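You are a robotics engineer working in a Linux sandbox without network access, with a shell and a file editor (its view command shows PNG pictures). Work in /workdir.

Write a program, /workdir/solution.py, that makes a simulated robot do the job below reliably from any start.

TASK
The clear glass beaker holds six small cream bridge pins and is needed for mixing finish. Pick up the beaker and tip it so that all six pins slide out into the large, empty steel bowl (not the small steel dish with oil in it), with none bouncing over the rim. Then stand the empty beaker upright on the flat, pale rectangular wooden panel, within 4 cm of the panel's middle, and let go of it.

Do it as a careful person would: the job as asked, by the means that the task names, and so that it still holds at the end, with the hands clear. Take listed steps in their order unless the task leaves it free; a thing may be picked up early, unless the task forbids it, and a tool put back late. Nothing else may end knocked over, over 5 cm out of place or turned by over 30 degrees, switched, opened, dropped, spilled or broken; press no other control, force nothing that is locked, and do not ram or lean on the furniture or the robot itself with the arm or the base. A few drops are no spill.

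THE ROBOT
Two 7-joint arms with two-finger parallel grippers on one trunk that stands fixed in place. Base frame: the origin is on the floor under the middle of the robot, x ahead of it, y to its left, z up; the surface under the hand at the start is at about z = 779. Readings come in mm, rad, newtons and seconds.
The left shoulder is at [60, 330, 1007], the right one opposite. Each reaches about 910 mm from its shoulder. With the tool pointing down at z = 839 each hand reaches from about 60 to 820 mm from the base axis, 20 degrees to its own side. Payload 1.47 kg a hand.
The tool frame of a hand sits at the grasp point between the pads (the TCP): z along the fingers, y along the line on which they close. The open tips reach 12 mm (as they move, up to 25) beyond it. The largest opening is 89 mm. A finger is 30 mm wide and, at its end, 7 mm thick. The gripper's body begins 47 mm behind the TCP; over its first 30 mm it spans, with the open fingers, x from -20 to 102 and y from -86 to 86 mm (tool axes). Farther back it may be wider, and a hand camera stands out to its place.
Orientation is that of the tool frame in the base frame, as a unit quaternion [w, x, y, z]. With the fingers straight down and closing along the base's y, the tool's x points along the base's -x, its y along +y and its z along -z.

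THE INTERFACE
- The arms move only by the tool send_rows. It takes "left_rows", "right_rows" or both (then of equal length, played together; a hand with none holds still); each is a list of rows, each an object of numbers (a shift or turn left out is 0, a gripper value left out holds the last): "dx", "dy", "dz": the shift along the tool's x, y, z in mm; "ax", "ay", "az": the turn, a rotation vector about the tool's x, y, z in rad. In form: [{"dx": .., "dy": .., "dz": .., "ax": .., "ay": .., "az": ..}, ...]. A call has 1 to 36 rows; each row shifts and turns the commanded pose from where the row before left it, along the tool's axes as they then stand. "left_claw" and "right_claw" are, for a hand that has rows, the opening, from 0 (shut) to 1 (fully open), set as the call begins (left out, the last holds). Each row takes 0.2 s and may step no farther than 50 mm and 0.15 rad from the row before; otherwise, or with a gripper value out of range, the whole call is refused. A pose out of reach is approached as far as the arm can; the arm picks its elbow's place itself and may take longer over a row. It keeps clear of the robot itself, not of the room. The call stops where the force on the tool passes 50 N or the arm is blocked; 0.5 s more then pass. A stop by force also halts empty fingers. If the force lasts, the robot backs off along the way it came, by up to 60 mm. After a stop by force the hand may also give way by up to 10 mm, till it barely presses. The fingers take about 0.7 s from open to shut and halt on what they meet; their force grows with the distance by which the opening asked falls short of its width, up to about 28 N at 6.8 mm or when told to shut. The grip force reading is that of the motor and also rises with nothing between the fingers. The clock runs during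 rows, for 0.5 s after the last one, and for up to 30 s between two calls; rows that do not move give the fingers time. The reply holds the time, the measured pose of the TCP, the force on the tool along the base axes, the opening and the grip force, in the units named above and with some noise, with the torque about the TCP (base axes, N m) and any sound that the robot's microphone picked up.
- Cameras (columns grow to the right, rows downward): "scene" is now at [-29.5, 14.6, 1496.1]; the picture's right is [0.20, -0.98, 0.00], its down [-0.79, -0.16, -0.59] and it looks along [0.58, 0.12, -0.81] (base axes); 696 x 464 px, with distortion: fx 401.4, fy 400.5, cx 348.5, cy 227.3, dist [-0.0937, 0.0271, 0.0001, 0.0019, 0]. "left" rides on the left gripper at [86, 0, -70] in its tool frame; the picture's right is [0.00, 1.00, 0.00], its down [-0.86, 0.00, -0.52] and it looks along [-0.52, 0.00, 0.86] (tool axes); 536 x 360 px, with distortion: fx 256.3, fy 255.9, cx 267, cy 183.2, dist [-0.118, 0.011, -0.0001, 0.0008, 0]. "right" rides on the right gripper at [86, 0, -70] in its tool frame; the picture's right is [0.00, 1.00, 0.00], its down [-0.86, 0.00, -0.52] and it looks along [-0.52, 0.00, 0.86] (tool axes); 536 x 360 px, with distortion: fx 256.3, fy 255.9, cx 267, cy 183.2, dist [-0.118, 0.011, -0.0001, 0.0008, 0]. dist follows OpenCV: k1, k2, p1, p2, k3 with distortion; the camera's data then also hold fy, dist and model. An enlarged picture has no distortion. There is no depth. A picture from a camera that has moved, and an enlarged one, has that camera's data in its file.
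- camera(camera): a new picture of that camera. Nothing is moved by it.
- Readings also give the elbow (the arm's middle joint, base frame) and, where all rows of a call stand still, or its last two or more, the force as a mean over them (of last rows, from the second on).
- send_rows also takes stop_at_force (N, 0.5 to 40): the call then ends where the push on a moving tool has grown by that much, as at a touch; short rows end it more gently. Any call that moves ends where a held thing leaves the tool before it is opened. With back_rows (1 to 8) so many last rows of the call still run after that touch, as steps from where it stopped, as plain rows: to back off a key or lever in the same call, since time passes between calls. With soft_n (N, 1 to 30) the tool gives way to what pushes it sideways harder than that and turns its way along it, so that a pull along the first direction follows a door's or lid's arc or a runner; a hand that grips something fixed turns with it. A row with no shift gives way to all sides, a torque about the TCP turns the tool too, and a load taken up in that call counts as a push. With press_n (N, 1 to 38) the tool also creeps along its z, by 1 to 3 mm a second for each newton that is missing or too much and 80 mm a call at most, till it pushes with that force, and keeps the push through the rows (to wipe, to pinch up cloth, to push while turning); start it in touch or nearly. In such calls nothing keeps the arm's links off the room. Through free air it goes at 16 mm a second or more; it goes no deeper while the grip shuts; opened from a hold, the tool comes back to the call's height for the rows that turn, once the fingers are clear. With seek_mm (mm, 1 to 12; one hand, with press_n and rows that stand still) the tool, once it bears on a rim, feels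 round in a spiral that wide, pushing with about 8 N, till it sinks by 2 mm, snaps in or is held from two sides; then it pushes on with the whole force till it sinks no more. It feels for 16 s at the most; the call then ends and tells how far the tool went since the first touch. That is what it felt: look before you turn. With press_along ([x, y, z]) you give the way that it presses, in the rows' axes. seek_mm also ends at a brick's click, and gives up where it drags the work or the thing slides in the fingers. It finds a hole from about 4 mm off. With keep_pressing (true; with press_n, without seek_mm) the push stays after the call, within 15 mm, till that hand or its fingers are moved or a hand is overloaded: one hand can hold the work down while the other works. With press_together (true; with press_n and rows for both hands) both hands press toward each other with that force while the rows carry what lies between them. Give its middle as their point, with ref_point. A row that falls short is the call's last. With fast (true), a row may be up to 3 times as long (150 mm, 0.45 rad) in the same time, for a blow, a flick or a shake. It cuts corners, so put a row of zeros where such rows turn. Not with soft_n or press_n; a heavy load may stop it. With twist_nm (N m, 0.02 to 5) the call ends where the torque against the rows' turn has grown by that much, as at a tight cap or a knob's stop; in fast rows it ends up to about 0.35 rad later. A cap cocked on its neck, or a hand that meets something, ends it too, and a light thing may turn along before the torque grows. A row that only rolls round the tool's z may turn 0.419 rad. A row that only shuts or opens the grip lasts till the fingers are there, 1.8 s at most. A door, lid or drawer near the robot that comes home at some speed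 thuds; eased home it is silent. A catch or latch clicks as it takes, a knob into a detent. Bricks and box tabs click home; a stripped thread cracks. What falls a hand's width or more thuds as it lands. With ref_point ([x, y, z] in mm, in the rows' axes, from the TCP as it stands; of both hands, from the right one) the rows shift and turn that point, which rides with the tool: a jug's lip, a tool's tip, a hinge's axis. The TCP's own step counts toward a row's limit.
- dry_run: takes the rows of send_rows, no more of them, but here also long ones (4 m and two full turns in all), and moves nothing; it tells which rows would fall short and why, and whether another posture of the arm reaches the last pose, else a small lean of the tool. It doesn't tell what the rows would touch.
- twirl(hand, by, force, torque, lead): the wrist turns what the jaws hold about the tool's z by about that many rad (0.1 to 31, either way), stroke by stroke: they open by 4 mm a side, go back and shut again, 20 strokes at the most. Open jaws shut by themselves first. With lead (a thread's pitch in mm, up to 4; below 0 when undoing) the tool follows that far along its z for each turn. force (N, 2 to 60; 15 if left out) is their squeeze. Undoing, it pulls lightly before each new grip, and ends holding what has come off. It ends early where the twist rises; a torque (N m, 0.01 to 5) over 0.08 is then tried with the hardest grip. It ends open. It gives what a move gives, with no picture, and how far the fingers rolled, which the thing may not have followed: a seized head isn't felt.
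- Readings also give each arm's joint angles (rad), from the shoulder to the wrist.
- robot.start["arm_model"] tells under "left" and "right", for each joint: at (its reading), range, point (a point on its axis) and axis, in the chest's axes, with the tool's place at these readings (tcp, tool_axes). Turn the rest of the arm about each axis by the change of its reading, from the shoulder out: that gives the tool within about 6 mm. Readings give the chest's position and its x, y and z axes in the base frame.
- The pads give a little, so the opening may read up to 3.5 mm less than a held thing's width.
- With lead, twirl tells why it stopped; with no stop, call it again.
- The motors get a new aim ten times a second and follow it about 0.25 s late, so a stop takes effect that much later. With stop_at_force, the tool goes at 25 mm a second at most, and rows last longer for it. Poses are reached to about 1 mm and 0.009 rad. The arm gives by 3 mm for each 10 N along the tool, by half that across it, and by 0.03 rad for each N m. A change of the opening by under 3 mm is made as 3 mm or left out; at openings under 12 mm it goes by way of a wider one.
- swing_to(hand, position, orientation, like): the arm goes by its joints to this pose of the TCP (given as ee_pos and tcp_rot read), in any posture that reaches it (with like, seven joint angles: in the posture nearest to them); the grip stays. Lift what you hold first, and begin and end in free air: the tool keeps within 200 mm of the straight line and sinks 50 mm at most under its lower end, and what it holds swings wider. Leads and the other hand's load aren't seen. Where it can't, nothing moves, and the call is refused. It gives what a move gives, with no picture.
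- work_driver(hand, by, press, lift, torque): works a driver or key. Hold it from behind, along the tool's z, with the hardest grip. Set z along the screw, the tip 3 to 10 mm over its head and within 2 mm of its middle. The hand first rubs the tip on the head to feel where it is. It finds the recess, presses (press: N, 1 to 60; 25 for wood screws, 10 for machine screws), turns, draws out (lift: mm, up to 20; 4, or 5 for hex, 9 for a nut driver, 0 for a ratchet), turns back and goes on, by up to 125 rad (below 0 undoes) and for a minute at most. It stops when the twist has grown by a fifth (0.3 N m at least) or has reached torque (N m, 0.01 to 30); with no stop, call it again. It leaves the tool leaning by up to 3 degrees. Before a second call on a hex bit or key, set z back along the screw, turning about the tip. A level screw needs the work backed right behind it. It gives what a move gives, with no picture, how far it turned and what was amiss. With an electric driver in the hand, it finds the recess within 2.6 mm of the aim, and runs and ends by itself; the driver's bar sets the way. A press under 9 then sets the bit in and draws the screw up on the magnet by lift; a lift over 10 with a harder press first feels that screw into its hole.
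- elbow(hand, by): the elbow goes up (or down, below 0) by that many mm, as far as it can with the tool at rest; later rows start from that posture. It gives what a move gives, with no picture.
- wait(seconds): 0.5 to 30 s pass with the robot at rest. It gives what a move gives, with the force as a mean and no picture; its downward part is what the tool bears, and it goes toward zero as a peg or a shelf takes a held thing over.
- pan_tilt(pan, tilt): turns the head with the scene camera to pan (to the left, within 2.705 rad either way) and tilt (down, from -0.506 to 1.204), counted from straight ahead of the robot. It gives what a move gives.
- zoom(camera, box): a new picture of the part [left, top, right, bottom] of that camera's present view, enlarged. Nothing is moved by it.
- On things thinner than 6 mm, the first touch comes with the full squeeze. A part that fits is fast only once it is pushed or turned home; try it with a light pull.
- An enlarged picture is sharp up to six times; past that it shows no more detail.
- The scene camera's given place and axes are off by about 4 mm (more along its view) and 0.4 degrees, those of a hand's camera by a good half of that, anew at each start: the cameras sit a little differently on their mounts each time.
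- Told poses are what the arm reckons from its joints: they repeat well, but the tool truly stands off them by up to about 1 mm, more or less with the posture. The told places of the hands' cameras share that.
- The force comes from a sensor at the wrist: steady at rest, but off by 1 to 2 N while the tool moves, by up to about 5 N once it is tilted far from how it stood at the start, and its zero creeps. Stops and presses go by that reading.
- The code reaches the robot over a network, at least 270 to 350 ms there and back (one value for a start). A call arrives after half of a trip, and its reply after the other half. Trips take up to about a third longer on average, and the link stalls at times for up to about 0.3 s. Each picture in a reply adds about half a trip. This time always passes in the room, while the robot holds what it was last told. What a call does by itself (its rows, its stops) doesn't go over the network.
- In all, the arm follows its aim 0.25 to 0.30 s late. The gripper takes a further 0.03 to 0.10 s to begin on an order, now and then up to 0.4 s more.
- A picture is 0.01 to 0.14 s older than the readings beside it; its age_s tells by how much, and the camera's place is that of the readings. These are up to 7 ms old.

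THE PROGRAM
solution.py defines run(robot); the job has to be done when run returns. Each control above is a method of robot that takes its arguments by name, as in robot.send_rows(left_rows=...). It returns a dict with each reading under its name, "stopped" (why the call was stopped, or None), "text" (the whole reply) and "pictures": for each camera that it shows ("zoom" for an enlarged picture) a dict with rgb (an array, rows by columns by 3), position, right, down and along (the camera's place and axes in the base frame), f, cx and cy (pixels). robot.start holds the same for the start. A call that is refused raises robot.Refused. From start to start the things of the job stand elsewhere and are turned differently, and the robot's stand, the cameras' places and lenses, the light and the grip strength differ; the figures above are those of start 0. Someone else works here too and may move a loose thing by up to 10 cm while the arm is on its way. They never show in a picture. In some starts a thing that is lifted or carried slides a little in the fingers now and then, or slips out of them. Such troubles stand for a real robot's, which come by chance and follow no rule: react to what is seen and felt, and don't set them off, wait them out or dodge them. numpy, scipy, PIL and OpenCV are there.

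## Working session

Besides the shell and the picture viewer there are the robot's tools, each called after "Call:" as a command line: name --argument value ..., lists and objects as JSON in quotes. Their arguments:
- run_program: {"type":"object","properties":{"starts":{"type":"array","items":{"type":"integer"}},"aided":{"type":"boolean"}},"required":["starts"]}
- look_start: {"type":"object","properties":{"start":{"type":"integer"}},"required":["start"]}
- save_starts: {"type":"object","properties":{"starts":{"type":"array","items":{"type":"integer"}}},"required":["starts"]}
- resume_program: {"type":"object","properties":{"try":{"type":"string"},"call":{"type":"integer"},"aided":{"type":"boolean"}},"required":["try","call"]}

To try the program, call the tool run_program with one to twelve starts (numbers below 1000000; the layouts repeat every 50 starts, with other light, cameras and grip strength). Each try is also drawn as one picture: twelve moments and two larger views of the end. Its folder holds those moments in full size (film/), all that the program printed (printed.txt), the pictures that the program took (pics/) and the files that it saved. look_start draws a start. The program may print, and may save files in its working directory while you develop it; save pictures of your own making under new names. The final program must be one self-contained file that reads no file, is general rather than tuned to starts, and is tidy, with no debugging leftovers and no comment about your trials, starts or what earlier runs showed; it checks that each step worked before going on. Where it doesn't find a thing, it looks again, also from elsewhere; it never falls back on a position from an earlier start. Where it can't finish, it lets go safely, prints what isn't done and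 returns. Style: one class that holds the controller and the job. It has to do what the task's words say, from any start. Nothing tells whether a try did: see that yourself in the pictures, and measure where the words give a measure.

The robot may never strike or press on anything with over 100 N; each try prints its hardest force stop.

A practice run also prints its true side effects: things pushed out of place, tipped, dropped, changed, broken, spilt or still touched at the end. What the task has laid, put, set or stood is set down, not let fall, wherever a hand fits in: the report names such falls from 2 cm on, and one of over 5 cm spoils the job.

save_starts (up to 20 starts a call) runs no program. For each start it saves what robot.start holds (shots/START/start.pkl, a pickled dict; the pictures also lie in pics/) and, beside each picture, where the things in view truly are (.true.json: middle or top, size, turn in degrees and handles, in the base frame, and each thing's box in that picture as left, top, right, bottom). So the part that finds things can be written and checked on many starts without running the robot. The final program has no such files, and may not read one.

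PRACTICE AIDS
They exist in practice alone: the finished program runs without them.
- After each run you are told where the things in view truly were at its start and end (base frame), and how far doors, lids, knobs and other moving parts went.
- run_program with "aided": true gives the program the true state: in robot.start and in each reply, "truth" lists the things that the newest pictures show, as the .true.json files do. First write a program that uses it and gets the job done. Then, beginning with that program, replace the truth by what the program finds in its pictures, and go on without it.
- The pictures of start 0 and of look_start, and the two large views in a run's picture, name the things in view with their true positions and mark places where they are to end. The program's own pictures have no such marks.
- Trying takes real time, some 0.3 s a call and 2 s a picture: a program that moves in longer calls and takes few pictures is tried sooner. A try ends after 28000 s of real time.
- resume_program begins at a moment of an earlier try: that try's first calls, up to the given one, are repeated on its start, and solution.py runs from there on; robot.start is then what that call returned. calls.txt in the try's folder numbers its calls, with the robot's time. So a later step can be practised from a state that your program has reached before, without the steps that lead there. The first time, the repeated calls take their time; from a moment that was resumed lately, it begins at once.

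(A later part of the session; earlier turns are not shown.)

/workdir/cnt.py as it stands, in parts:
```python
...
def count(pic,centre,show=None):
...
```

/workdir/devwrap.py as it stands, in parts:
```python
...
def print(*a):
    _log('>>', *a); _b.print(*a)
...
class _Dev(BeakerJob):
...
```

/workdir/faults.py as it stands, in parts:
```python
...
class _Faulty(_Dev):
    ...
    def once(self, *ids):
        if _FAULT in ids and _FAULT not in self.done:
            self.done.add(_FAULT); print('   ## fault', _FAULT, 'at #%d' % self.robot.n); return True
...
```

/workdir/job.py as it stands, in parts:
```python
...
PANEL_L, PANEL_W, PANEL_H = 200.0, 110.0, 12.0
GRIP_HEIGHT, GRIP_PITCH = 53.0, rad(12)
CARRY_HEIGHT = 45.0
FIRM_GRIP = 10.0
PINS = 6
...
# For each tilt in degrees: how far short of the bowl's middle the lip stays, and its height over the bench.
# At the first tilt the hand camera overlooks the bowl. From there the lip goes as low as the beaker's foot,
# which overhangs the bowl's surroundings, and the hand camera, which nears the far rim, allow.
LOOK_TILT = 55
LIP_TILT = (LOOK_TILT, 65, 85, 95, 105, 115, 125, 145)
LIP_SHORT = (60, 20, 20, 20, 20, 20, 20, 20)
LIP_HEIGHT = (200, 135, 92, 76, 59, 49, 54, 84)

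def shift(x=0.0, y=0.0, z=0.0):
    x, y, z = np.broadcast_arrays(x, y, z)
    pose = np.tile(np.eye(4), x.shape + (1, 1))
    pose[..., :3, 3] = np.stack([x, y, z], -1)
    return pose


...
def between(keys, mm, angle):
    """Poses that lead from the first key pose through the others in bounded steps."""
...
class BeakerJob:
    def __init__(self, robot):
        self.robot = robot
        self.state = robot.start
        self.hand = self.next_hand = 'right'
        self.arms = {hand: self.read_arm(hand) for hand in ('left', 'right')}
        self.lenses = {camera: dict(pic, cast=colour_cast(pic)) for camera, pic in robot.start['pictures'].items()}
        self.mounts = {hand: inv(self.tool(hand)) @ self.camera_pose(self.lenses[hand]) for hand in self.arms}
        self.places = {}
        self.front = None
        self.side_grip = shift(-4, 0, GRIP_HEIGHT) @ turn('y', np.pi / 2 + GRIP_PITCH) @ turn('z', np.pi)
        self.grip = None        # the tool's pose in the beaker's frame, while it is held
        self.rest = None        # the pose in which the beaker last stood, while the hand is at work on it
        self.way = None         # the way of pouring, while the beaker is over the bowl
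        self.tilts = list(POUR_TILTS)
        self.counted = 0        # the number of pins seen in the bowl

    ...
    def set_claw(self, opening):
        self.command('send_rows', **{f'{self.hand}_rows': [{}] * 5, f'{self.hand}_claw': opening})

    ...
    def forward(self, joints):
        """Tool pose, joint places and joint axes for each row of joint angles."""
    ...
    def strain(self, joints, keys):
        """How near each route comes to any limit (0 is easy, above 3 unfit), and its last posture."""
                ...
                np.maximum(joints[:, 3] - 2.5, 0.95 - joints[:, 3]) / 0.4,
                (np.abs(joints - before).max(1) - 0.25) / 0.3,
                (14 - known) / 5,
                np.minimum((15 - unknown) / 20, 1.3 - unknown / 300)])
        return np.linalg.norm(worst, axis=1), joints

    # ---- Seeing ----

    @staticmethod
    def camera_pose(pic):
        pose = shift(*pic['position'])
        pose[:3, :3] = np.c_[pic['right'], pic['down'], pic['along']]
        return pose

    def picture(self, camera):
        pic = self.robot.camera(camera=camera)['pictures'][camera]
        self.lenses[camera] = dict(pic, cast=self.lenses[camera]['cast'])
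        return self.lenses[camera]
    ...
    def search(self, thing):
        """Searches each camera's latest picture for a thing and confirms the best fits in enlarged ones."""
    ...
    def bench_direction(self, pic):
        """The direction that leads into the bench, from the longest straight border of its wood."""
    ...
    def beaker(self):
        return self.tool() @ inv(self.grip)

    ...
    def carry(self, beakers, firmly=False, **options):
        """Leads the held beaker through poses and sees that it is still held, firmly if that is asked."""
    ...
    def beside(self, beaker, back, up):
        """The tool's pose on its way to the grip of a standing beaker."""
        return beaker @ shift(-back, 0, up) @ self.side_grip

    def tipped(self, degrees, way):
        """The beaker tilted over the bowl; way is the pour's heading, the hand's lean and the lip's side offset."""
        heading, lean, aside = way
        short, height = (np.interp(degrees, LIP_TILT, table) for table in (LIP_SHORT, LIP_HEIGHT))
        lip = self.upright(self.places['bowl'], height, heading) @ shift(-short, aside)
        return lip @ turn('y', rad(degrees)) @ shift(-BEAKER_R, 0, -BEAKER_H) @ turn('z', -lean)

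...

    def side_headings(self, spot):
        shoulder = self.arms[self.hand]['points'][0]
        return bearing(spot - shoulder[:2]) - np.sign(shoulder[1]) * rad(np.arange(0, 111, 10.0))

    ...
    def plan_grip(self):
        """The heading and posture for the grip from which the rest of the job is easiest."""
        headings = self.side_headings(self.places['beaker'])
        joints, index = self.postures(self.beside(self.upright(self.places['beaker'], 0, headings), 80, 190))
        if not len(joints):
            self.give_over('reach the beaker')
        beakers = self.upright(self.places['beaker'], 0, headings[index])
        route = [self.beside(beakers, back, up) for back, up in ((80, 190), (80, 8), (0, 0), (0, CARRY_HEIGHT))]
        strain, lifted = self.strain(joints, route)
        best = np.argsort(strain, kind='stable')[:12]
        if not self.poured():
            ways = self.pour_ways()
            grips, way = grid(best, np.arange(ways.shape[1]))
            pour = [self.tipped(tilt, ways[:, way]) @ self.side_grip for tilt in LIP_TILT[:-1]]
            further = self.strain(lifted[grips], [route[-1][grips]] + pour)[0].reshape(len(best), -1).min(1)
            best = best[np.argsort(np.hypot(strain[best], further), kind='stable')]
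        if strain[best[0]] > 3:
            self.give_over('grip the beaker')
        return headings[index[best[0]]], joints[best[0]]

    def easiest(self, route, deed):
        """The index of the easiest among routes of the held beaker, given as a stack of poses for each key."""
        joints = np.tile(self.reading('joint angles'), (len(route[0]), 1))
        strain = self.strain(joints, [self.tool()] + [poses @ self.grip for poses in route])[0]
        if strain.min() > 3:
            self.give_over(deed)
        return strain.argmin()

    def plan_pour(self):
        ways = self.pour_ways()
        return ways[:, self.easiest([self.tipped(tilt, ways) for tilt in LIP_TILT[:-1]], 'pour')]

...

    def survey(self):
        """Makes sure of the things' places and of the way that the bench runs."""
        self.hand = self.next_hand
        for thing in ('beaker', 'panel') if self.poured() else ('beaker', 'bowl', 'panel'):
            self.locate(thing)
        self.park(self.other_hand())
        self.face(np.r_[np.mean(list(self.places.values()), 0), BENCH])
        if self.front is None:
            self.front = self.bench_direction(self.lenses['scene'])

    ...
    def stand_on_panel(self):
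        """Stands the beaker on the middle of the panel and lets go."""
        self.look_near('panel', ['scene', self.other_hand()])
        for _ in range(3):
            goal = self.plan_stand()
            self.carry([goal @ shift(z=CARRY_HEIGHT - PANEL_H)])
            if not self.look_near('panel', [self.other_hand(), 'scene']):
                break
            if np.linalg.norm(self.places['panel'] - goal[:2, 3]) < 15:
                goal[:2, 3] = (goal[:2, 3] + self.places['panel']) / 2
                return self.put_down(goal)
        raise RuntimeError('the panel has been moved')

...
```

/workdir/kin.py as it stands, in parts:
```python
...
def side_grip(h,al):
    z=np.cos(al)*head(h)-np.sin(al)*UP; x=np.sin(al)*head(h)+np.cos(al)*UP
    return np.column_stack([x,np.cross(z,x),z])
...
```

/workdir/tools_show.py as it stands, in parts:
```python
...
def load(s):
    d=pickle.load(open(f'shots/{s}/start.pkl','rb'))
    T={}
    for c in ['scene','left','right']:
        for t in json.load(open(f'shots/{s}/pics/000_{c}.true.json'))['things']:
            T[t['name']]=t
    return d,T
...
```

View /workdir/pics/a.png

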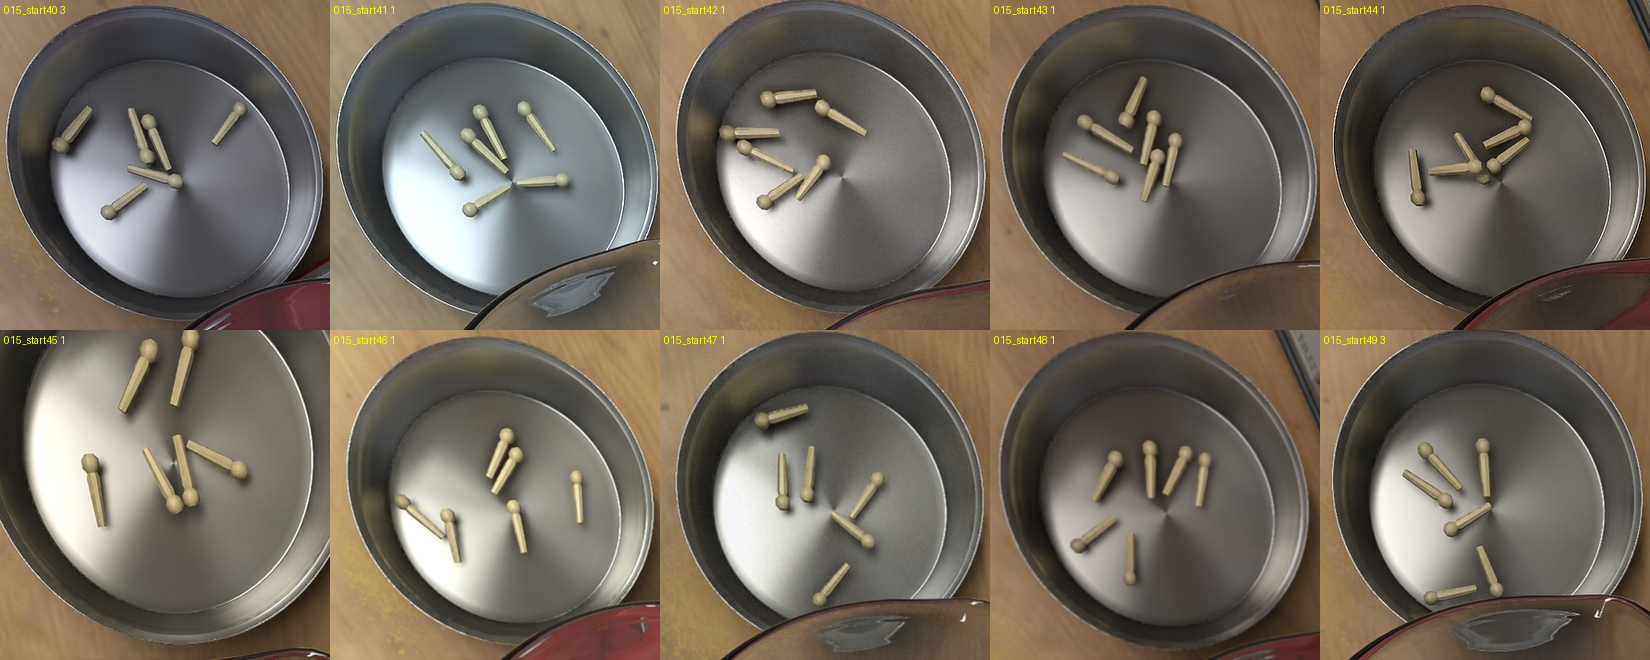

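```bash
cd /workdir && python3 - <<'EOF'
import glob,re
for f in sorted(glob.glob('runs/0*/log.txt')):
    L=open(f).read().split('\n'); last=None; prev=0; poured=False
    for l in L:
        if l.startswith('#') and 'send_rows' in l: last=l
        if '  count' in l: poured=True
        if 'send_rows' in l and ' op 88' in l: prev=0
        m=re.search(r'slid #(\d+) \[(.*?)\] (-?\d+)',l)
        if m:
            z=float(m.group(2).split()[2])
            if abs(z-prev)>14: print(f[5:-8],'#'+m.group(1),'dz %.0f pitch %s'%(z,m.group(3)),'poured' if poured else '',re.sub(r'\] \[[-\d., ]+\] F','] F',last)[:120])
            prev=z
print(len(glob.glob('runs/0*/log.txt')))
EOF
sed -n '/def overlook_bowl/,/def tip(/p' job.py
```

```text
009_start31 #25 dz -48 pitch -11  #24 36s send_rows r n4 [497, 67, 892] F [-0.1, 0.0, -1.4] op 68.4 14.1 ([496.0, 76.0, 840.0], 10) 
009_start31 #56 dz -33 pitch -5  #55 86s send_rows r n5 [498, 60, 904] F [-0.3, -0.2, -1.5] op 68.7 28.0 ([496.0, 74.0, 864.0], 2) 
009_start31 #61 dz -48 pitch -52  #60 94s send_rows r n6 [498, 57, 880] F [-0.2, -0.5, -1.2] op 68.4 27.9 ([496.0, 69.0, 835.0], 0) 
010_start25 #22 dz -31 pitch -0  #21 34s send_rows r n8 [496, -35, 876] F [-2.9, -0.5, -1.5] op 69.4 27.4 ([495.0, -31.0, 842.0], 0) 
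010_start26 #24 dz -55 pitch -17  #23 40s send_rows r n18 [599, -368, 989] F [-0.3, -0.3, -1.1] op 68.4 27.2 ([604.0, -405.0, 938.0], 38) 
010_start36 #23 dz -21 pitch -1  #22 40s send_rows r n8 [400, -376, 877] F [-0.7, 0.5, -1.5] op 70.6 23.5 ([401.0, -373.0, 852.0], 0) 
010_start38 #24 dz -39 pitch -14  #23 42s send_rows r n19 [668, -418, 987] F [-0.1, 0.3, -1.0] op 70.6 25.9 ([672.0, -438.0, 953.0], 43) 
010_start38 #56 dz -38 pitch -12  #55 100s send_rows r n19 [678, -414, 986] F [0.2, 0.4, -1.0] op 68.4 22.1 ([682.0, -440.0, 958.0], 45) 
011_start302 #36 dz -27 pitch -1  #35 52s send_rows r n8 [496, 15, 877] F [0.0, -0.4, -1.2] op 68.5 27.6 ([495.0, 22.0, 847.0], 0) 
011_start820 #24 dz -32 pitch -28  #23 40s send_rows r n20 [710, -402, 985] F [0.1, 0.5, -1.4] op 69.6 27.8 ([725.0, -406.0, 956.0], 30) 
013_start19 #19 dz -37 pitch -1  #18 33s send_rows r n8 [497, 15, 877] F [-0.1, 0.0, -0.3] op 68.5 27.7 ([496.0, 22.0, 837.0], 1) 
013_start19 #47 dz -21 pitch -1  #46 80s send_rows r n8 [500, 16, 877] F [0.3, 0.5, -0.3] op 68.5 27.6 ([498.0, 26.0, 854.0], 0) 
013_start22 #19 dz -21 pitch -1  #18 37s send_rows r n8 [399, -375, 876] F [1.1, -1.4, -1.2] op 68.0 27.6 ([400.0, -370.0, 855.0], 0) 
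013_start31 #19 dz -41 pitch -6  #18 32s send_rows r n8 [496, 67, 877] F [-0.1, 0.0, -1.3] op 68.4 27.7 ([495.0, 75.0, 830.0], 4) 
013_start33 #19 dz -21 pitch -1  #18 33s send_rows r n8 [546, 69, 877] F [-2.6, 0.7, -3.5] op 68.0 27.6 ([545.0, 70.0, 853.0], 1) 
013_start33 #46 dz -43 pitch -16  #45 79s send_rows r n8 [547, 67, 877] F [-2.2, 1.3, -3.4] op 68.3 0.5 ([546.0, 77.0, 836.0], 16) 
59
    def overlook_bowl(self):
        """Brings the beaker, tilted a little, to where the hand camera overlooks the bowl."""
        for _ in range(3):
            aim, self.way = self.places['bowl'], self.plan_pour()
            self.carry([self.tipped(LOOK_TILT, self.way)], firmly=True)
            if not self.look_near('bowl', [self.hand, 'scene']):
                break
            if np.linalg.norm(self.places['bowl'] - aim) < 20:
                return
        raise RuntimeError('the bowl has been moved')

    def tip(self, first, last, **options):
```

```bash
cd /workdir && cp job.py job_v015.py && python3 - <<'EOF'
s=open('job.py').read()
def rep(a,b):
    global s
    assert s.count(a)==1,(s.count(a),a)
    s=s.replace(a,b)
rep("CARRY_HEIGHT = 45.0\n","CARRY_HEIGHT, CARRY_LEG = 45.0, 180.0\n")
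rep("LIP_HEIGHT = (200,","LIP_HEIGHT = (220,")
rep("""    @staticmethod
    def upright(""","""    def travel(self, goal, firmly=False):
        \"\"\"Carries the beaker a long way leg by leg, so that a slide is seen before it sweeps over other things.\"\"\"
        for pose in between([self.beaker(), goal], CARRY_LEG, np.pi):
            self.carry([pose], firmly)

    @staticmethod
    def upright(""")
rep("self.carry([self.tipped(LOOK_TILT, self.way)], firmly=True)","self.travel(self.tipped(LOOK_TILT, self.way), firmly=True)")
rep("""        self.way = None
        self.carry([self.rest @ shift(z=CARRY_HEIGHT)])
""","""        self.way = None
        self.travel(self.rest @ shift(z=CARRY_HEIGHT))
""")
rep("self.carry([goal @ shift(z=CARRY_HEIGHT - PANEL_H)])","self.travel(goal @ shift(z=CARRY_HEIGHT - PANEL_H))")
rep("""# At the first tilt the hand camera overlooks the bowl. From there the lip goes as low as the beaker's foot,
# which overhangs the bowl's surroundings, and the hand camera, which nears the far rim, allow.
""","""# At the first tilt the hand camera overlooks the bowl, with room below for a beaker that has slid down to its rim.
# From there the lip goes as low as the beaker's foot, which overhangs the bowl's surroundings, and the hand camera,
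# which nears the far rim, allow.
""")
open('job.py','w').write(s)
EOF
awk 'length>120' job.py | wc -l; cat job.py devwrap.py > solution.py && python3 -c "import solution"; rm -f log.txt
```

```text
0
```

Call:
run_program --starts '[46,38,26,820,36,45,31]' --aided true

```text
start 46: the program ran to its end; ended at 118 s after 60 calls; force stops 0; side effects: none; picture: runs/019_start46/film.png
truly, at the start (base frame, mm): mixing beaker middle [445.0, 22.0, 827.0], turned -90.0 degrees; steel parts dish middle [659.0, -282.0, 800.0], turned 77.0 degrees; spruce panel middle [372.0, 301.0, 785.0], turned 125.0 degrees
truly, at the end (base frame, mm): mixing beaker middle [375.0, 308.0, 839.0], turned -118.0 degrees; steel parts dish middle [659.0, -282.0, 800.0], turned 77.0 degrees; spruce panel middle [372.0, 301.0, 785.0], turned 125.0 degrees; spare rosewood fretboard middle [585.0, 110.0, 783.0], turned -90.0 degrees; bone saddle blank middle [623.0, -10.0, 781.0], turned -90.0 degrees; bone saddle blank middle [636.0, -13.0, 781.0], turned -90.0 degrees; bone saddle blank middle [650.0, -16.0, 781.0], turned -90.0 degrees; polishing cloth middle [703.0, 428.0, 782.0], its own corners [[610.0, 525.0, 784.0], [604.0, 340.0, 782.0], [790.0, 334.0, 783.0], [796.0, 518.0, 782.0]], 100% lying open
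truly, parts that move: bench scale tare button slides from 0 (shut) to 2 (open) mm: -0 at the start, -0 to -0 on the way, -0 at the end; top left small parts cabinet drawer slides from 0 (shut) to 125 (open) mm: 0 at the start, 0 to 0 on the way, 0 at the end; bottom left small parts cabinet drawer slides from 0 (shut) to 125 (open) mm: 0 at the start, 0 to 0 on the way, 0 at the end; vice jaw slides from 0 (shut) to 80 (open) mm: -0 at the start, -0 to -0 on the way, -0 at the end; vice screw bar turns from 0 (shut) to 200 (open) degrees: -0 at the start, -0 to -0 on the way, -0 at the end; top right small parts cabinet drawer slides from 0 (shut) to 125 (open) mm: 0 at the start, 0 to 0 on the way, 0 at the end; second right small parts cabinet drawer slides from 0 (shut) to 125 (open) mm: 0 at the start, 0 to 0 on the way, 0 at the end; third right small parts cabinet drawer slides from 0 (shut) to 125 (open) mm: 0 at the start, 0 to 0 on the way, 0 at the end
   !! slid #23 [ 1.  -0.  -1.2] -2 deg
Done: the pins lie in the bowl and the beaker stands on the panel.

start 38: the program ran to its end; ended at 122 s after 59 calls; force stops 0; side effects: none; picture: runs/019_start38/film.png
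truly, at the start (base frame, mm): mixing beaker middle [395.0, -78.0, 827.0], turned -90.0 degrees; steel parts dish middle [691.0, -300.0, 800.0], turned -177.0 degrees; bridge pin middle [407.0, -93.0, 786.0], turned -90.0 degrees; bridge pin middle [395.0, -97.0, 792.0], turned -90.0 degrees; spruce panel middle [308.0, 181.0, 785.0], turned -64.0 degrees; spare rosewood fretboard middle [535.0, 10.0, 783.0], turned -90.0 degrees; bone saddle blank middle [573.0, -110.0, 781.0], turned -90.0 degrees; bone saddle blank middle [586.0, -113.0, 781.0], turned -90.0 degrees; bone saddle blank middle [600.0, -116.0, 781.0], turned -90.0 degrees
truly, at the end (base frame, mm): mixing beaker middle [309.0, 183.0, 839.0], turned -90.0 degrees; steel parts dish middle [691.0, -300.0, 800.0], turned -177.0 degrees; bridge pin middle [676.0, -259.0, 796.0], turned -98.0 degrees; bridge pin middle [656.0, -289.0, 796.0], turned -177.0 degrees; spruce panel middle [308.0, 181.0, 785.0], turned -64.0 degrees; spare rosewood fretboard middle [535.0, 10.0, 783.0], turned -90.0 degrees; bone saddle blank middle [573.0, -110.0, 781.0], turned -90.0 degrees; bone saddle blank middle [586.0, -113.0, 781.0], turned -90.0 degrees; bone saddle blank middle [600.0, -116.0, 781.0], turned -90.0 degrees; polishing cloth middle [653.0, 328.0, 782.0], its own corners [[560.0, 425.0, 784.0], [554.0, 240.0, 782.0], [740.0, 234.0, 783.0], [745.0, 418.0, 782.0]], 100% lying open; oil dish middle [665.0, -100.0, 791.0], turned -90.0 degrees
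truly, parts that move: bench scale tare button slides from 0 (shut) to 2 (open) mm: -0 at the start, -0 to -0 on the way, -0 at the end; top right small parts cabinet drawer slides from 0 (shut) to 125 (open) mm: 0 at the start, 0 to 0 on the way, 0 at the end; second right small parts cabinet drawer slides from 0 (shut) to 125 (open) mm: 0 at the start, 0 to 0 on the way, 0 at the end; third third small parts cabinet drawer slides from 0 (shut) to 125 (open) mm: 0 at the start, 0 to 0 on the way, 0 at the end
   !! slid #23 [ 2.   0.  -3.5] -4 deg
   !! slid #48 [ -1.    0.  -11.1] -9 deg
Done: the pins lie in the bowl and the beaker stands on the panel.

start 26: the program ran to its end; ended at 120 s after 59 calls; force stops 0; side effects: none; picture: runs/019_start26/film.png
truly, at the start (base frame, mm): mixing beaker middle [445.0, 22.0, 827.0], turned -90.0 degrees; steel parts dish middle [603.0, -251.0, 800.0], turned -109.0 degrees; spruce panel middle [441.0, 281.0, 785.0], turned -124.0 degrees; spare rosewood fretboard middle [585.0, 110.0, 783.0], turned -90.0 degrees
truly, at the end (base frame, mm): mixing beaker middle [446.0, 283.0, 839.0], turned -97.0 degrees; steel parts dish middle [603.0, -251.0, 800.0], turned -109.0 degrees; spruce panel middle [441.0, 281.0, 785.0], turned -124.0 degrees; spare rosewood fretboard middle [585.0, 110.0, 783.0], turned -90.0 degrees; bone saddle blank middle [623.0, -10.0, 781.0], turned -90.0 degrees; bone saddle blank middle [636.0, -13.0, 781.0], turned -90.0 degrees; bone saddle blank middle [650.0, -16.0, 781.0], turned -90.0 degrees; oil dish middle [715.0, 0.0, 791.0], turned -90.0 degrees; polishing cloth middle [703.0, 428.0, 782.0], its own corners [[610.0, 525.0, 784.0], [604.0, 340.0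, 782.0], [790.0, 334.0, 783.0], [796.0, 518.0, 782.0]], 100% lying open; bench scale tare button middle [794.0, 80.0, 798.0], slid to -0.0 (shut 0.0, open 2.0); felt waxing pad middle [810.0, 290.0, 805.0], turned -90.0 degrees; felt oiling pad middle [790.0, 10.0, 805.0], turned -90.0 degrees
truly, parts that move: bench scale tare button slides from 0 (shut) to 2 (open) mm: -0 at the start, -0 to -0 on the way, -0 at the end; vice jaw slides from 0 (shut) to 80 (open) mm: -0 at the start, -0 to -0 on the way, -0 at the end; vice screw bar turns from 0 (shut) to 200 (open) degrees: -0 at the start, -0 to -0 on the way, -0 at the end; second right small parts cabinet drawer slides from 0 (shut) to 125 (open) mm: 0 at the start, 0 to 0 on the way, 0 at the end; third right small parts cabinet drawer slides from 0 (shut) to 125 (open) mm: 0 at the start, 0 to 0 on the way, 0 at the end; top third small parts cabinet drawer slides from 0 (shut) to 125 (open) mm: 0 at the start, 0 to 0 on the way, 0 at the end; top right small parts cabinet drawer slides from 0 (shut) to 125 (open) mm: 0 at the start, 0 to 0 on the way, 0 at the end
   !! slid #28 [ 1.7  0.  -1.9] -3 deg
   !! slid #39 [ 1.7 -0.  -4.2] -6 deg
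   !! slid #41 [ 1.7  0.  -8.1] -12 deg
Done: the pins lie in the bowl and the beaker stands on the panel.

start 820: the program ran to its end; ended at 119 s after 59 calls; force stops 0; side effects: none; picture: runs/019_start820/film.png
truly, at the start (base frame, mm): mixing beaker middle [545.0, 22.0, 827.0], turned -90.0 degrees; steel parts dish middle [759.0, -294.0, 800.0], turned 158.0 degrees; spruce panel middle [480.0, 220.0, 785.0], turned 156.0 degrees
truly, at the end (base frame, mm): mixing beaker middle [473.0, 216.0, 839.0], turned -101.0 degrees; steel parts dish middle [759.0, -294.0, 800.0], turned 158.0 degrees; spruce panel middle [480.0, 220.0, 785.0], turned 156.0 degrees; spare rosewood fretboard middle [685.0, 110.0, 783.0], turned -90.0 degrees; bone saddle blank middle [723.0, -10.0, 781.0], turned -90.0 degrees; bone saddle blank middle [736.0, -13.0, 781.0], turned -90.0 degrees; bone saddle blank middle [750.0, -16.0, 781.0], turned -90.0 degrees; oil dish middle [815.0, 0.0, 791.0], turned -90.0 degrees
truly, parts that move: bench scale tare button slides from 0 (shut) to 2 (open) mm: -0 at the start, -0 to -0 on the way, -0 at the end; vice jaw slides from 0 (shut) to 80 (open) mm: -0 at the start, -0 to -0 on the way, -0 at the end; vice screw bar turns from 0 (shut) to 200 (open) degrees: -0 at the start, -0 to -0 on the way, -0 at the end; top right small parts cabinet drawer slides from 0 (shut) to 125 (open) mm: 0 at the start, 0 to 0 on the way, 0 at the end; second right small parts cabinet drawer slides from 0 (shut) to 125 (open) mm: 0 at the start, 0 to 0 on the way, 0 at the end
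   !! slid #21 [-1.3 -0.  -2.6] -2 deg
   !! slid #43 [-2.5 -0.  -9.5] -7 deg
Done: the pins lie in the bowl and the beaker stands on the panel.

start 36: the program ran to its end; ended at 128 s after 59 calls; force stops 0; side effects: none; picture: runs/019_start36/film.png
truly, at the start (base frame, mm): mixing beaker middle [401.0, -370.0, 827.0], turned -135.0 degrees; steel parts dish middle [427.0, -764.0, 800.0], turned -53.0 degrees; bridge pin middle [409.0, -370.0, 786.0], turned -132.0 degrees; bridge pin middle [404.0, -355.0, 786.0], turned -117.0 degrees; spruce panel middle [616.0, -112.0, 785.0], turned 108.0 degrees; saddle screw bag middle [675.0, -708.0, 1024.0], turned -135.0 degrees; cover screw bag middle [606.0, -777.0, 1022.0], turned -135.0 degrees; bone saddle blank middle [504.0, -518.0, 781.0], turned -135.0 degrees; bone saddle blank middle [512.0, -530.0, 781.0], turned -135.0 degrees; top left small parts cabinet drawer middle [697.0, -731.0, 1027.0], slid to 0.0 (shut 0.0, open 125.0); bone saddle blank middle [519.0, -542.0, 781.0], turned -135.0 degrees; top second small parts cabinet drawer middle [628.0, -800.0, 1027.0], slid to 0.0 (shut 0.0, open 125.0); rod nut bag middle [537.0, -845.0, 1021.0], turned -135.0 degrees; pot nut bag middle [674.0, -708.0, 950.0], turned -135.0 degrees; spare rosewood fretboard middle [562.0, -406.0, 783.0], turned -135.0 degrees; lock washer bag middle [605.0, -776.0, 952.0], turned -135.0 degrees
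truly, at the end (base frame, mm): mixing beaker middle [620.0, -119.0, 839.0], turned -114.0 degrees; steel parts dish middle [427.0, -764.0, 800.0], turned -53.0 degrees; spruce panel middle [616.0, -112.0, 785.0], turned 108.0 degrees; spare rosewood fretboard middle [562.0, -406.0, 783.0], turned -135.0 degrees; polishing cloth middle [870.0, -265.0, 782.0], its own corners [[873.0, -131.0, 784.0], [739.0, -257.0, 782.0], [865.0, -393.0, 783.0], [1000.0, -267.0, 782.0]], 100% lying open; felt waxing pad middle [849.0, -438.0, 805.0], turned -135.0 degrees; output jack middle [933.0, -85.0, 801.0], turned -125.0 degrees; black jack wire middle [926.0, -65.0, 802.0]; white jack wire middle [941.0, -104.0, 802.0]; bone saddle blank middle [504.0, -518.0, 781.0], turned -135.0 degrees; jack soldering jig middle [933.0, -85.0, 789.0], turned -125.0 degrees; bone saddle blank middle [512.0, -530.0, 781.0], turned -135.0 degrees; bone saddle blank middle [519.0, -542.0, 781.0], turned -135.0 degrees; bench scale tare button middle [689.0, -575.0, 798.0], slid to -0.0 (shut 0.0, open 2.0); oil dish middle [576.0, -576.0, 791.0], turned -135.0 degrees
truly, parts that move: top left small parts cabinet drawer slides from 0 (shut) to 125 (open) mm: 0 at the start, 0 to 0 on the way, 0 at the end; top second small parts cabinet drawer slides from 0 (shut) to 125 (open) mm: 0 at the start, 0 to 0 on the way, 0 at the end; bench scale tare button slides from 0 (shut) to 2 (open) mm: -0 at the start, -0 to -0 on the way, -0 at the end; second third small parts cabinet drawer slides from 0 (shut) to 125 (open) mm: 0 at the start, 0 to 0 on the way, 0 at the end; second right small parts cabinet drawer slides from 0 (shut) to 125 (open) mm: 0 at the start, 0 to 0 on the way, 0 at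 the end; third right small parts cabinet drawer slides from 0 (shut) to 125 (open) mm: 0 at the start, 0 to 0 on the way, 0 at the end; top right small parts cabinet drawer slides from 0 (shut) to 125 (open) mm: 0 at the start, 0 to 0 on the way, 0 at the end; vice jaw slides from 0 (shut) to 80 (open) mm: -0 at the start, -0 to -0 on the way, -0 at the end
   !! slid #23 [ 2.  -0.  -1.2] -3 deg
   !! slid #43 [ 3.2  0.  -6.7] -6 deg
   !! slid #48 [ 2.7  0.  -9.5] -8 deg
Done: the pins lie in the bowl and the beaker stands on the panel.

start 45: the program ran to its end; ended at 159 s after 84 calls; force stops 0; side effects: none; picture: runs/019_start45/film.png
truly, at the start (base frame, mm): mixing beaker middle [445.0, 72.0, 827.0], turned -90.0 degrees; steel parts dish middle [708.0, -182.0, 800.0], turned -106.0 degrees; spruce panel middle [378.0, 198.0, 785.0], turned -167.0 degrees
truly, at the end (base frame, mm): mixing beaker middle [379.0, 199.0, 839.0], turned -96.0 degrees; steel parts dish middle [708.0, -182.0, 800.0], turned -106.0 degrees; spruce panel middle [378.0, 198.0, 785.0], turned -167.0 degrees; spare rosewood fretboard middle [585.0, 160.0, 783.0], turned -90.0 degrees; bone saddle blank middle [623.0, 40.0, 781.0], turned -90.0 degrees; bone saddle blank middle [637.0, 37.0, 781.0], turned -90.0 degrees; bone saddle blank middle [650.0, 34.0, 781.0], turned -90.0 degrees; oil dish middle [715.0, 50.0, 791.0], turned -90.0 degrees
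truly, parts that move: top left small parts cabinet drawer slides from 0 (shut) to 125 (open) mm: 0 at the start, 0 to 0 on the way, 0 at the end; bottom left small parts cabinet drawer slides from 0 (shut) to 125 (open) mm: 0 at the start, 0 to 0 on the way, 0 at the end; bench scale tare button slides from 0 (shut) to 2 (open) mm: -0 at the start, -0 to -0 on the way, -0 at the end; vice jaw slides from 0 (shut) to 80 (open) mm: -0 at the start, -0 to -0 on the way, -0 at the end; top right small parts cabinet drawer slides from 0 (shut) to 125 (open) mm: 0 at the start, 0 to 0 on the way, 0 at the end; second right small parts cabinet drawer slides from 0 (shut) to 125 (open) mm: 0 at the start, 0 to 0 on the way, 0 at the end; third right small parts cabinet drawer slides from 0 (shut) to 125 (open) mm: 0 at the start, 0 to 0 on the way, 0 at the end; third third small parts cabinet drawer slides from 0 (shut) to 125 (open) mm: 0 at the start, 0 to 0 on the way, 0 at the end
   !! slid #19 [ -0.8   0.  -27.8] -1 deg
Setback: the beaker has slid in the fingers.
   !! slid #52 [ 5.   0.  -1.2] -2 deg
   !! slid #73 [ 2.5  0.  -8.2] -6 deg
Done: the pins lie in the bowl and the beaker stands on the panel.

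start 31: the program ran to its end; ended at 124 s after 62 calls; force stops 0; side effects: none; picture: runs/019_start31/film.png
truly, at the start (base frame, mm): mixing beaker middle [495.0, 72.0, 827.0], turned -90.0 degrees; steel parts dish middle [801.0, -233.0, 800.0], turned -179.0 degrees; spruce panel middle [497.0, 231.0, 785.0], turned -93.0 degrees; spare rosewood fretboard middle [635.0, 160.0, 783.0], turned -90.0 degrees
truly, at the end (base frame, mm): mixing beaker middle [499.0, 237.0, 839.0], turned -113.0 degrees; steel parts dish middle [801.0, -233.0, 800.0], turned -179.0 degrees; spruce panel middle [497.0, 231.0, 785.0], turned -93.0 degrees; spare rosewood fretboard middle [635.0, 160.0, 783.0], turned -90.0 degrees; bone saddle blank middle [673.0, 40.0, 781.0], turned -90.0 degrees; bone saddle blank middle [687.0, 37.0, 781.0], turned -90.0 degrees; bone saddle blank middle [700.0, 34.0, 781.0], turned -90.0 degrees; oil dish middle [765.0, 50.0, 791.0], turned -90.0 degrees; bench scale tare button middle [844.0, 130.0, 798.0], slid to -0.0 (shut 0.0, open 2.0); felt oiling pad middle [840.0, 60.0, 805.0], turned -90.0 degrees
truly, parts that move: bench scale tare button slides from 0 (shut) to 2 (open) mm: -0 at the start, -0 to -0 on the way, -0 at the end; vice jaw slides from 0 (shut) to 80 (open) mm: -0 at the start, -0 to -0 on the way, -0 at the end; second third small parts cabinet drawer slides from 0 (shut) to 125 (open) mm: 0 at the start, 0 to 0 on the way, 0 at the end; top third small parts cabinet drawer slides from 0 (shut) to 125 (open) mm: 0 at the start, 0 to 0 on the way, 0 at the end; top right small parts cabinet drawer slides from 0 (shut) to 125 (open) mm: 0 at the start, 0 to 0 on the way, 0 at the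 end; second right small parts cabinet drawer slides from 0 (shut) to 125 (open) mm: 0 at the start, 0 to 0 on the way, 0 at the end; third right small parts cabinet drawer slides from 0 (shut) to 125 (open) mm: 0 at the start, 0 to 0 on the way, 0 at the end
   !! slid #27 [3.7 0.  0.2] -5 deg
Done: the pins lie in the bowl and the beaker stands on the panel.
```

```bash
cd /workdir && python3 - <<'EOF'
s=open('faults.py').read()
s=s.replace("""    def survey(self):
""","""    def travel(self, goal, firmly=False):
        if firmly and self.once(16, 17):
            mid = between([self.beaker(), goal], 10, 1)[8 if _FAULT == 16 else 17]
            _Dev.carry(self, [mid]); self.set_claw(0.95); self.set_claw(0.0); _Dev.carry(self, [mid])
        if firmly and self.once(18):
            _Dev.carry(self, [between([self.beaker(), goal], CARRY_LEG, np.pi)[1]]); raise RuntimeError('pretended slide')
        _Dev.travel(self, goal, firmly)
    def survey(self):
""")
open('faults.py','w').write(s)
EOF
cat job.py devwrap.py faults.py > solution.py && python3 -c "import solution"; rm -f log.txt
```

```text
(no output)
```

Call:
run_program --starts '[1646,1608,1744,1841]' --aided true

```text
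start 1646: the program ran to its end; ended at 181 s after 129 calls; force stops 0; side effects: mixing beaker tipped; mixing beaker was dropped, not set down; picture: runs/020_start1646/film.png
truly, at the start (base frame, mm): mixing beaker middle [445.0, 22.0, 827.0], turned -90.0 degrees; steel parts dish middle [659.0, -282.0, 800.0], turned 77.0 degrees; spruce panel middle [372.0, 301.0, 785.0], turned 125.0 degrees; spare rosewood fretboard middle [585.0, 110.0, 783.0], turned -90.0 degrees
truly, at the end (base frame, mm): mixing beaker middle [527.0, -139.0, 815.0], turned -152.0 degrees; steel parts dish middle [659.0, -282.0, 800.0], turned 77.0 degrees; spruce panel middle [372.0, 301.0, 785.0], turned 125.0 degrees; bone saddle blank middle [623.0, -10.0, 781.0], turned -90.0 degrees; bone saddle blank middle [636.0, -13.0, 781.0], turned -90.0 degrees; bone saddle blank middle [650.0, -16.0, 781.0], turned -90.0 degrees; oil dish middle [715.0, 0.0, 791.0], turned -90.0 degrees; cover screw bag middle [878.0, -121.0, 1022.0], turned -90.0 degrees; saddle screw bag middle [878.0, -24.0, 1024.0], turned -90.0 degrees; spare rosewood fretboard middle [585.0, 110.0, 783.0], turned -90.0 degrees; lock washer bag middle [876.0, -121.0, 952.0], turned -90.0 degrees; pot nut bag middle [877.0, -24.0, 950.0], turned -90.0 degrees; felt oiling pad middle [790.0, 10.0, 805.0], turned -90.0 degrees; rod nut bag middle [877.0, -218.0, 1021.0], turned -90.0 degrees; top second small parts cabinet drawer middle [910.0, -122.0, 1027.0], slid to 0.0 (shut 0.0, open 125.0); top left small parts cabinet drawer middle [910.0, -25.0, 1027.0], slid to 0.0 (shut 0.0, open 125.0)
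truly, parts that move: bench scale tare button slides from 0 (shut) to 2 (open) mm: -0 at the start, -0 to -0 on the way, -0 at the end; top left small parts cabinet drawer slides from 0 (shut) to 125 (open) mm: 0 at the start, 0 to 0 on the way, 0 at the end; top second small parts cabinet drawer slides from 0 (shut) to 125 (open) mm: 0 at the start, 0 to 0 on the way, 0 at the end
   ## fault 16 at #19
Setback: the beaker has slipped out of the fingers.
Setback: the beaker cannot be found.
Setback: the beaker cannot be found.
Setback: the beaker cannot be found.
Setback: the beaker cannot be found.
Setback: the beaker cannot be found.
Setback: the beaker cannot be found.
Setback: the beaker cannot be found.
Setback: the beaker has been moved.
Setback: the beaker has been moved.
Not done: 0 of the 6 pins were seen in the bowl.
Not done: the beaker does not stand on the middle of the panel.

start 1608: the program ran to its end; ended at 218 s after 115 calls; force stops 0; side effects: none; picture: runs/020_start1608/film.png
truly, at the start (base frame, mm): mixing beaker middle [436.0, -334.0, 827.0], turned -135.0 degrees; steel parts dish middle [370.0, -665.0, 800.0], turned 92.0 degrees; bridge pin middle [444.0, -334.0, 786.0], turned -132.0 degrees; bridge pin middle [440.0, -320.0, 786.0], turned -117.0 degrees; spruce panel middle [611.0, -65.0, 785.0], turned 81.0 degrees; cover screw bag middle [641.0, -741.0, 1022.0], turned -135.0 degrees
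truly, at the end (base frame, mm): mixing beaker middle [613.0, -69.0, 839.0], turned -89.0 degrees; steel parts dish middle [370.0, -665.0, 800.0], turned 92.0 degrees; spruce panel middle [611.0, -65.0, 785.0], turned 81.0 degrees; spare rosewood fretboard middle [598.0, -371.0, 783.0], turned -135.0 degrees; polishing cloth middle [905.0, -230.0, 782.0], its own corners [[909.0, -95.0, 784.0], [774.0, -222.0, 782.0], [901.0, -357.0, 783.0], [1035.0, -231.0, 782.0]], 100% lying open; output jack middle [969.0, -49.0, 801.0], turned -125.0 degrees; black jack wire middle [962.0, -30.0, 802.0]; white jack wire middle [976.0, -69.0, 802.0]; jack soldering jig middle [969.0, -49.0, 789.0], turned -125.0 degrees; felt waxing pad middle [884.0, -403.0, 805.0], turned -135.0 degrees; bone saddle blank middle [540.0, -483.0, 781.0], turned -135.0 degrees; bone saddle blank middle [547.0, -495.0, 781.0], turned -135.0 degrees; bone saddle blank middle [554.0, -506.0, 781.0], turned -135.0 degrees
truly, parts that move: bench scale tare button slides from 0 (shut) to 2 (open) mm: -0 at the start, -0 to -0 on the way, -0 at the end; bottom left small parts cabinet drawer slides from 0 (shut) to 125 (open) mm: 0 at the start, 0 to 0 on the way, 0 at the end; vice jaw slides from 0 (shut) to 80 (open) mm: -0 at the start, -0 to -0 on the way, -0 at the end; vice screw bar turns from 0 (shut) to 200 (open) degrees: -0 at the start, -0 to -0 on the way, -0 at the end; top right small parts cabinet drawer slides from 0 (shut) to 125 (open) mm: 0 at the start, 0 to 0 on the way, 0 at the end; second right small parts cabinet drawer slides from 0 (shut) to 125 (open) mm: 0 at the start, 0 to 0 on the way, 0 at the end; third right small parts cabinet drawer slides from 0 (shut) to 125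 (open) mm: 0 at the start, 0 to 0 on the way, 0 at the end; spare tuning machine key turns from 0 (shut) to 360 (open) degrees: 0 at the start, 0 to 0 on the way, 0 at the end
   !! slid #19 [  0.7   0.  -26.6] -1 deg
Setback: the beaker has slid in the fingers.
   ## fault 16 at #46
   !! slid #48 [ -1.1  -0.  -45.5] -26 deg
Setback: the beaker has slipped out of the fingers.
   !! slid #77 [ 2.7 -0.   0.9] -2 deg
   !! slid #102 [ 1.2  0.  -5.8] -4 deg
Done: the pins lie in the bowl and the beaker stands on the panel.

start 1744: the program ran to its end; ended at 177 s after 120 calls; force stops 0; side effects: mixing beaker tipped; mixing beaker was dropped, not set down; picture: runs/020_start1744/film.png
truly, at the start (base frame, mm): mixing beaker middle [495.0, 22.0, 827.0], turned -90.0 degrees; steel parts dish middle [762.0, -272.0, 800.0], turned -134.0 degrees; spruce panel middle [413.0, 309.0, 785.0], turned -107.0 degrees
truly, at the end (base frame, mm): mixing beaker middle [638.0, -227.0, 812.0], turned 178.0 degrees; steel parts dish middle [762.0, -272.0, 800.0], turned -134.0 degrees; bridge pin middle [614.0, -333.0, 782.0], turned 53.0 degrees; bridge pin middle [538.0, -303.0, 782.0], turned -180.0 degrees; spruce panel middle [413.0, 309.0, 785.0], turned -107.0 degrees
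truly, parts that move: bottom left small parts cabinet drawer slides from 0 (shut) to 125 (open) mm: 0 at the start, 0 to 0 on the way, 0 at the end; bench scale tare button slides from 0 (shut) to 2 (open) mm: -0 at the start, -0 to -0 on the way, -0 at the end
   ## fault 17 at #19
   !! slid #21 [-1.  0. -6.] -3 deg
   !! #22 ['heard: thud']
Setback: the beaker has slipped out of the fingers.
Setback: the beaker cannot be found.
Setback: the beaker cannot be found.
Setback: the beaker cannot be found.
Setback: the beaker cannot be found.
Setback: the beaker cannot be found.
Setback: the beaker cannot be found.
Setback: the beaker cannot be found.
Setback: the beaker cannot be found.
Setback: the beaker cannot be found.
Not done: 0 of the 6 pins were seen in the bowl.
Not done: the beaker does not stand on the middle of the panel.

start 1841: the program ran to its end; ended at 174 s after 92 calls; force stops 0; side effects: none; picture: runs/020_start1841/film.png
truly, at the start (base frame, mm): mixing beaker middle [545.0, 72.0, 827.0], turned -90.0 degrees; steel parts dish middle [678.0, -197.0, 800.0], turned -56.0 degrees; spruce panel middle [488.0, 275.0, 785.0], turned -23.0 degrees
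truly, at the end (base frame, mm): mixing beaker middle [491.0, 274.0, 839.0], turned -103.0 degrees; steel parts dish middle [678.0, -197.0, 800.0], turned -56.0 degrees; spruce panel middle [488.0, 275.0, 785.0], turned -23.0 degrees; spare rosewood fretboard middle [685.0, 160.0, 783.0], turned -90.0 degrees; bone saddle blank middle [723.0, 40.0, 781.0], turned -90.0 degrees; bone saddle blank middle [737.0, 37.0, 781.0], turned -90.0 degrees; bone saddle blank middle [750.0, 34.0, 781.0], turned -90.0 degrees; oil dish middle [815.0, 50.0, 791.0], turned -90.0 degrees
truly, parts that move: bench scale tare button slides from 0 (shut) to 2 (open) mm: -0 at the start, -0 to -0 on the way, -0 at the end; vice jaw slides from 0 (shut) to 80 (open) mm: -0 at the start, -0 to -0 on the way, -0 at the end; vice screw bar turns from 0 (shut) to 200 (open) degrees: -0 at the start, -0 to -0 on the way, -0 at the end; top right small parts cabinet drawer slides from 0 (shut) to 125 (open) mm: 0 at the start, 0 to 0 on the way, 0 at the end; second right small parts cabinet drawer slides from 0 (shut) to 125 (open) mm: 0 at the start, 0 to 0 on the way, 0 at the end
   ## fault 18 at #19
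Setback: pretended slide.
Done: the pins lie in the bowl and the beaker stands on the panel.
```

```bash
cd /workdir && cp job.py job_v020.py && python3 - <<'EOF'
s=open('job.py').read()
def rep(a,b):
    global s
    assert s.count(a)==1,(s.count(a),a)
    s=s.replace(a,b)
rep("""    def side_headings(""","""    def pour_route(self, lifted, way):
        \"\"\"Key poses of the beaker through the pour. It sets out untilted, to land on its foot if it should slip.\"\"\"
        tipped = [self.tipped(tilt, way) for tilt in LIP_TILT[:-1]]
        return [shift(*(tipped[0] - lifted)[..., :3, 3].T / 3) @ lifted] + tipped

    def side_headings(""")
rep("""            pour = [self.tipped(tilt, ways[:, way]) @ self.side_grip for tilt in LIP_TILT[:-1]]
            further = self.strain(lifted[grips], [route[-1][grips]] + pour)[0].reshape(len(best), -1).min(1)
""","""            start = beakers[grips] @ shift(z=CARRY_HEIGHT)
            pour = [poses @ self.side_grip for poses in [start] + self.pour_route(start, ways[:, way])]
            further = self.strain(lifted[grips], pour)[0].reshape(len(best), -1).min(1)
""")
rep("self.easiest([self.tipped(tilt, ways) for tilt in LIP_TILT[:-1]], 'pour')","self.easiest(self.pour_route(self.beaker(), ways), 'pour')")
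rep("""            self.travel(self.tipped(LOOK_TILT, self.way), firmly=True)
""","""            for pose in self.pour_route(self.beaker(), self.way)[:2]:
                self.travel(pose, firmly=True)
""")
open('job.py','w').write(s)
f=open('faults.py').read()
f=f.replace("mid = between([self.beaker(), goal], 10, 1)[8 if _FAULT == 16 else 17]","mid = between([self.beaker(), goal], 10, 1)[8 if _FAULT == 16 else -1]")
open('faults.py','w').write(f)
EOF
cat > plancheck.py <<'EOF'
import glob,re,pickle,sys,numpy as np, job, job_v015
from job import *
from multiprocessing import Pool
import tools_show
S=tools_show.load(0)
S=S[0] if isinstance(S,tuple) else S
L={}
for f in sorted(glob.glob('shots/*/pics/000_scene.true.json')):
    pass
print(type(S), list(S)[:40]); print(len(glob.glob('shots/*')))
EOF
python3 plancheck.py; cat tools_show.py | head -20; head -c 1500 reach.py
```

```text
<class 'dict'> ['stopped', 'text', 'time', 'left_ee_pos', 'left_tcp_rot', 'left_contact_force', 'left_wrist_torque', 'left_opening', 'left_finger_force', 'left_joint angles', 'left_elbow', 'right_ee_pos', 'right_tcp_rot', 'right_contact_force', 'right_wrist_torque', 'right_opening', 'right_finger_force', 'right_joint angles', 'right_elbow', 'chest position', 'chest axes', 'head pan, tilt', 'pictures', 'arm_model']
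40
import pickle, json, glob, numpy as np, sys
from PIL import Image
def load(s):
    d=pickle.load(open(f'shots/{s}/start.pkl','rb'))
    T={}
    for c in ['scene','left','right']:
        for t in json.load(open(f'shots/{s}/pics/000_{c}.true.json'))['things']:
            T[t['name']]=t
    return d,T
if __name__=='__main__':
    for s in range(20):
        d,T=load(s)
        print(s, d['left_ee_pos'], d['right_ee_pos'], d['head pan, tilt'], d['chest position'])
        for n,t in T.items(): print('    ',n,t['centre'],t['size'],t['yaw'],t['foot_top_z'])
from tools_show import load
from job import *
from multiprocessing import Pool
import sys
np.set_printoptions(precision=1,suppress=True,linewidth=220)
class R: 
    Refused=KeyError
def one(s):
    d,T=load(s); r=R(); r.start=d
    j=BeakerJob(r)
    P={'beaker':np.array(T['mixing beaker']['centre'][:2]),'bowl':np.array(T['steel parts dish']['centre'][:2]),'panel':np.array(T['spruce panel']['centre'][:2])}
    j.places=dict(P); j.front=j.bench_direction(d['pictures']['scene'])
    def setq(q):
        tool=j.forward(q[None])[0][0]
        j.state=dict(j.state); j.state[j.hand+'_joint angles']=q; j.state[j.hand+'_ee_pos']=tool[:3,3]
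        j.state[j.hand+'_tcp_rot']=np.roll(Rotation.from_matrix(tool[:3,:3]).as_quat(),1)
    def grip():
        h,q=j.plan_grip(); b=j.upright(j.places['beaker'],0,h)
        q=j.strain(q[None],[j.beside(b,80,190),j.beside(b,80,8),j.beside(b,0,0),j.beside(b,0,45)])[1][0]; setq(q); j.grip=j.side_grip.copy()
    out='%2d front %4.0f panel %s bowl %s '%(s,np.degrees(j.front),P['panel'],P['bowl'])
    grip()
    for thing,plan in (('panel',j.plan_stand),('bowl',j.plan_pour)):
        out+=' '+thing+' '
        for a in range(8):
            j.places=dict(P); j.places[thing]=P[thing]+100*np.array([np.cos(j.front+a*np.pi/4),np.sin(j.front+a*np.pi/4)])
            try: plan(); out+='.'
            except RuntimeError: out+='X'
    out+=' beaker '
    for a in range(8):
        j.places=dict(P); j.places['beaker']=P['beaker']+100*np.array([np.cos(j.front
```

```bash
cd /workdir && cat > plancheck.py <<'EOF'
from tools_show import load
import job, job_v015, numpy as np
from job import shift, Rotation
from multiprocessing import Pool
class R: Refused=KeyError
def one(s):
    d,T=load(s); r=R(); r.start=d; out=[]
    for M in (job_v015,job):
        rec=[]
        class J(M.BeakerJob):
            def strain(self,q,k):
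                a=M.BeakerJob.strain(self,q,k); rec.append(a[0].min()); return a
        j=J(r)
        j.places={'beaker':np.array(T['mixing beaker']['centre'][:2]),'bowl':np.array(T['steel parts dish']['centre'][:2]),'panel':np.array(T['spruce panel']['centre'][:2])}
        j.front=j.bench_direction(d['pictures']['scene'])
        h,q=j.plan_grip(); b=j.upright(j.places['beaker'],0,h)
        q=j.strain(q[None],[j.beside(b,80,190),j.beside(b,80,8),j.beside(b,0,0),j.beside(b,0,45)])[1][0]; g=rec[-1]
        tool=j.forward(q[None])[0][0]; j.state=dict(j.state); j.state['right_joint angles']=q; j.state['right_ee_pos']=tool[:3,3]
        j.state['right_tcp_rot']=np.roll(Rotation.from_matrix(tool[:3,:3]).as_quat(),1); j.grip=j.side_grip.copy()
        w=j.plan_pour(); out+=[g,rec[-1],np.degrees(h-j.front)]
    return out
if __name__=='__main__':
    np.set_printoptions(precision=2,suppress=True,linewidth=200)
    with Pool(2) as P: A=np.array(P.map(one,range(40)))
    print('mean',A.mean(0),'max',A.max(0))
    for s,a in enumerate(A):
        if max(a[3],a[4])>0.5 or abs(a[2]-a[5])>11: print(s,a)
EOF
time python3 plancheck.py; cat job.py devwrap.py faults.py > solution.py && python3 -c "import solution"; rm -f log.txt
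```

```text
mean [  0.01   0.02 102.76   0.01   0.02  99.01] max [  0.22   0.22 138.3    0.22   0.22 138.3 ]
2 [  0.     0.   107.97   0.     0.    87.97]
6 [ 0.    0.02 92.75  0.01  0.01 72.75]
real	0m13.694s
user	0m25.945s
sys	0m0.786s
```

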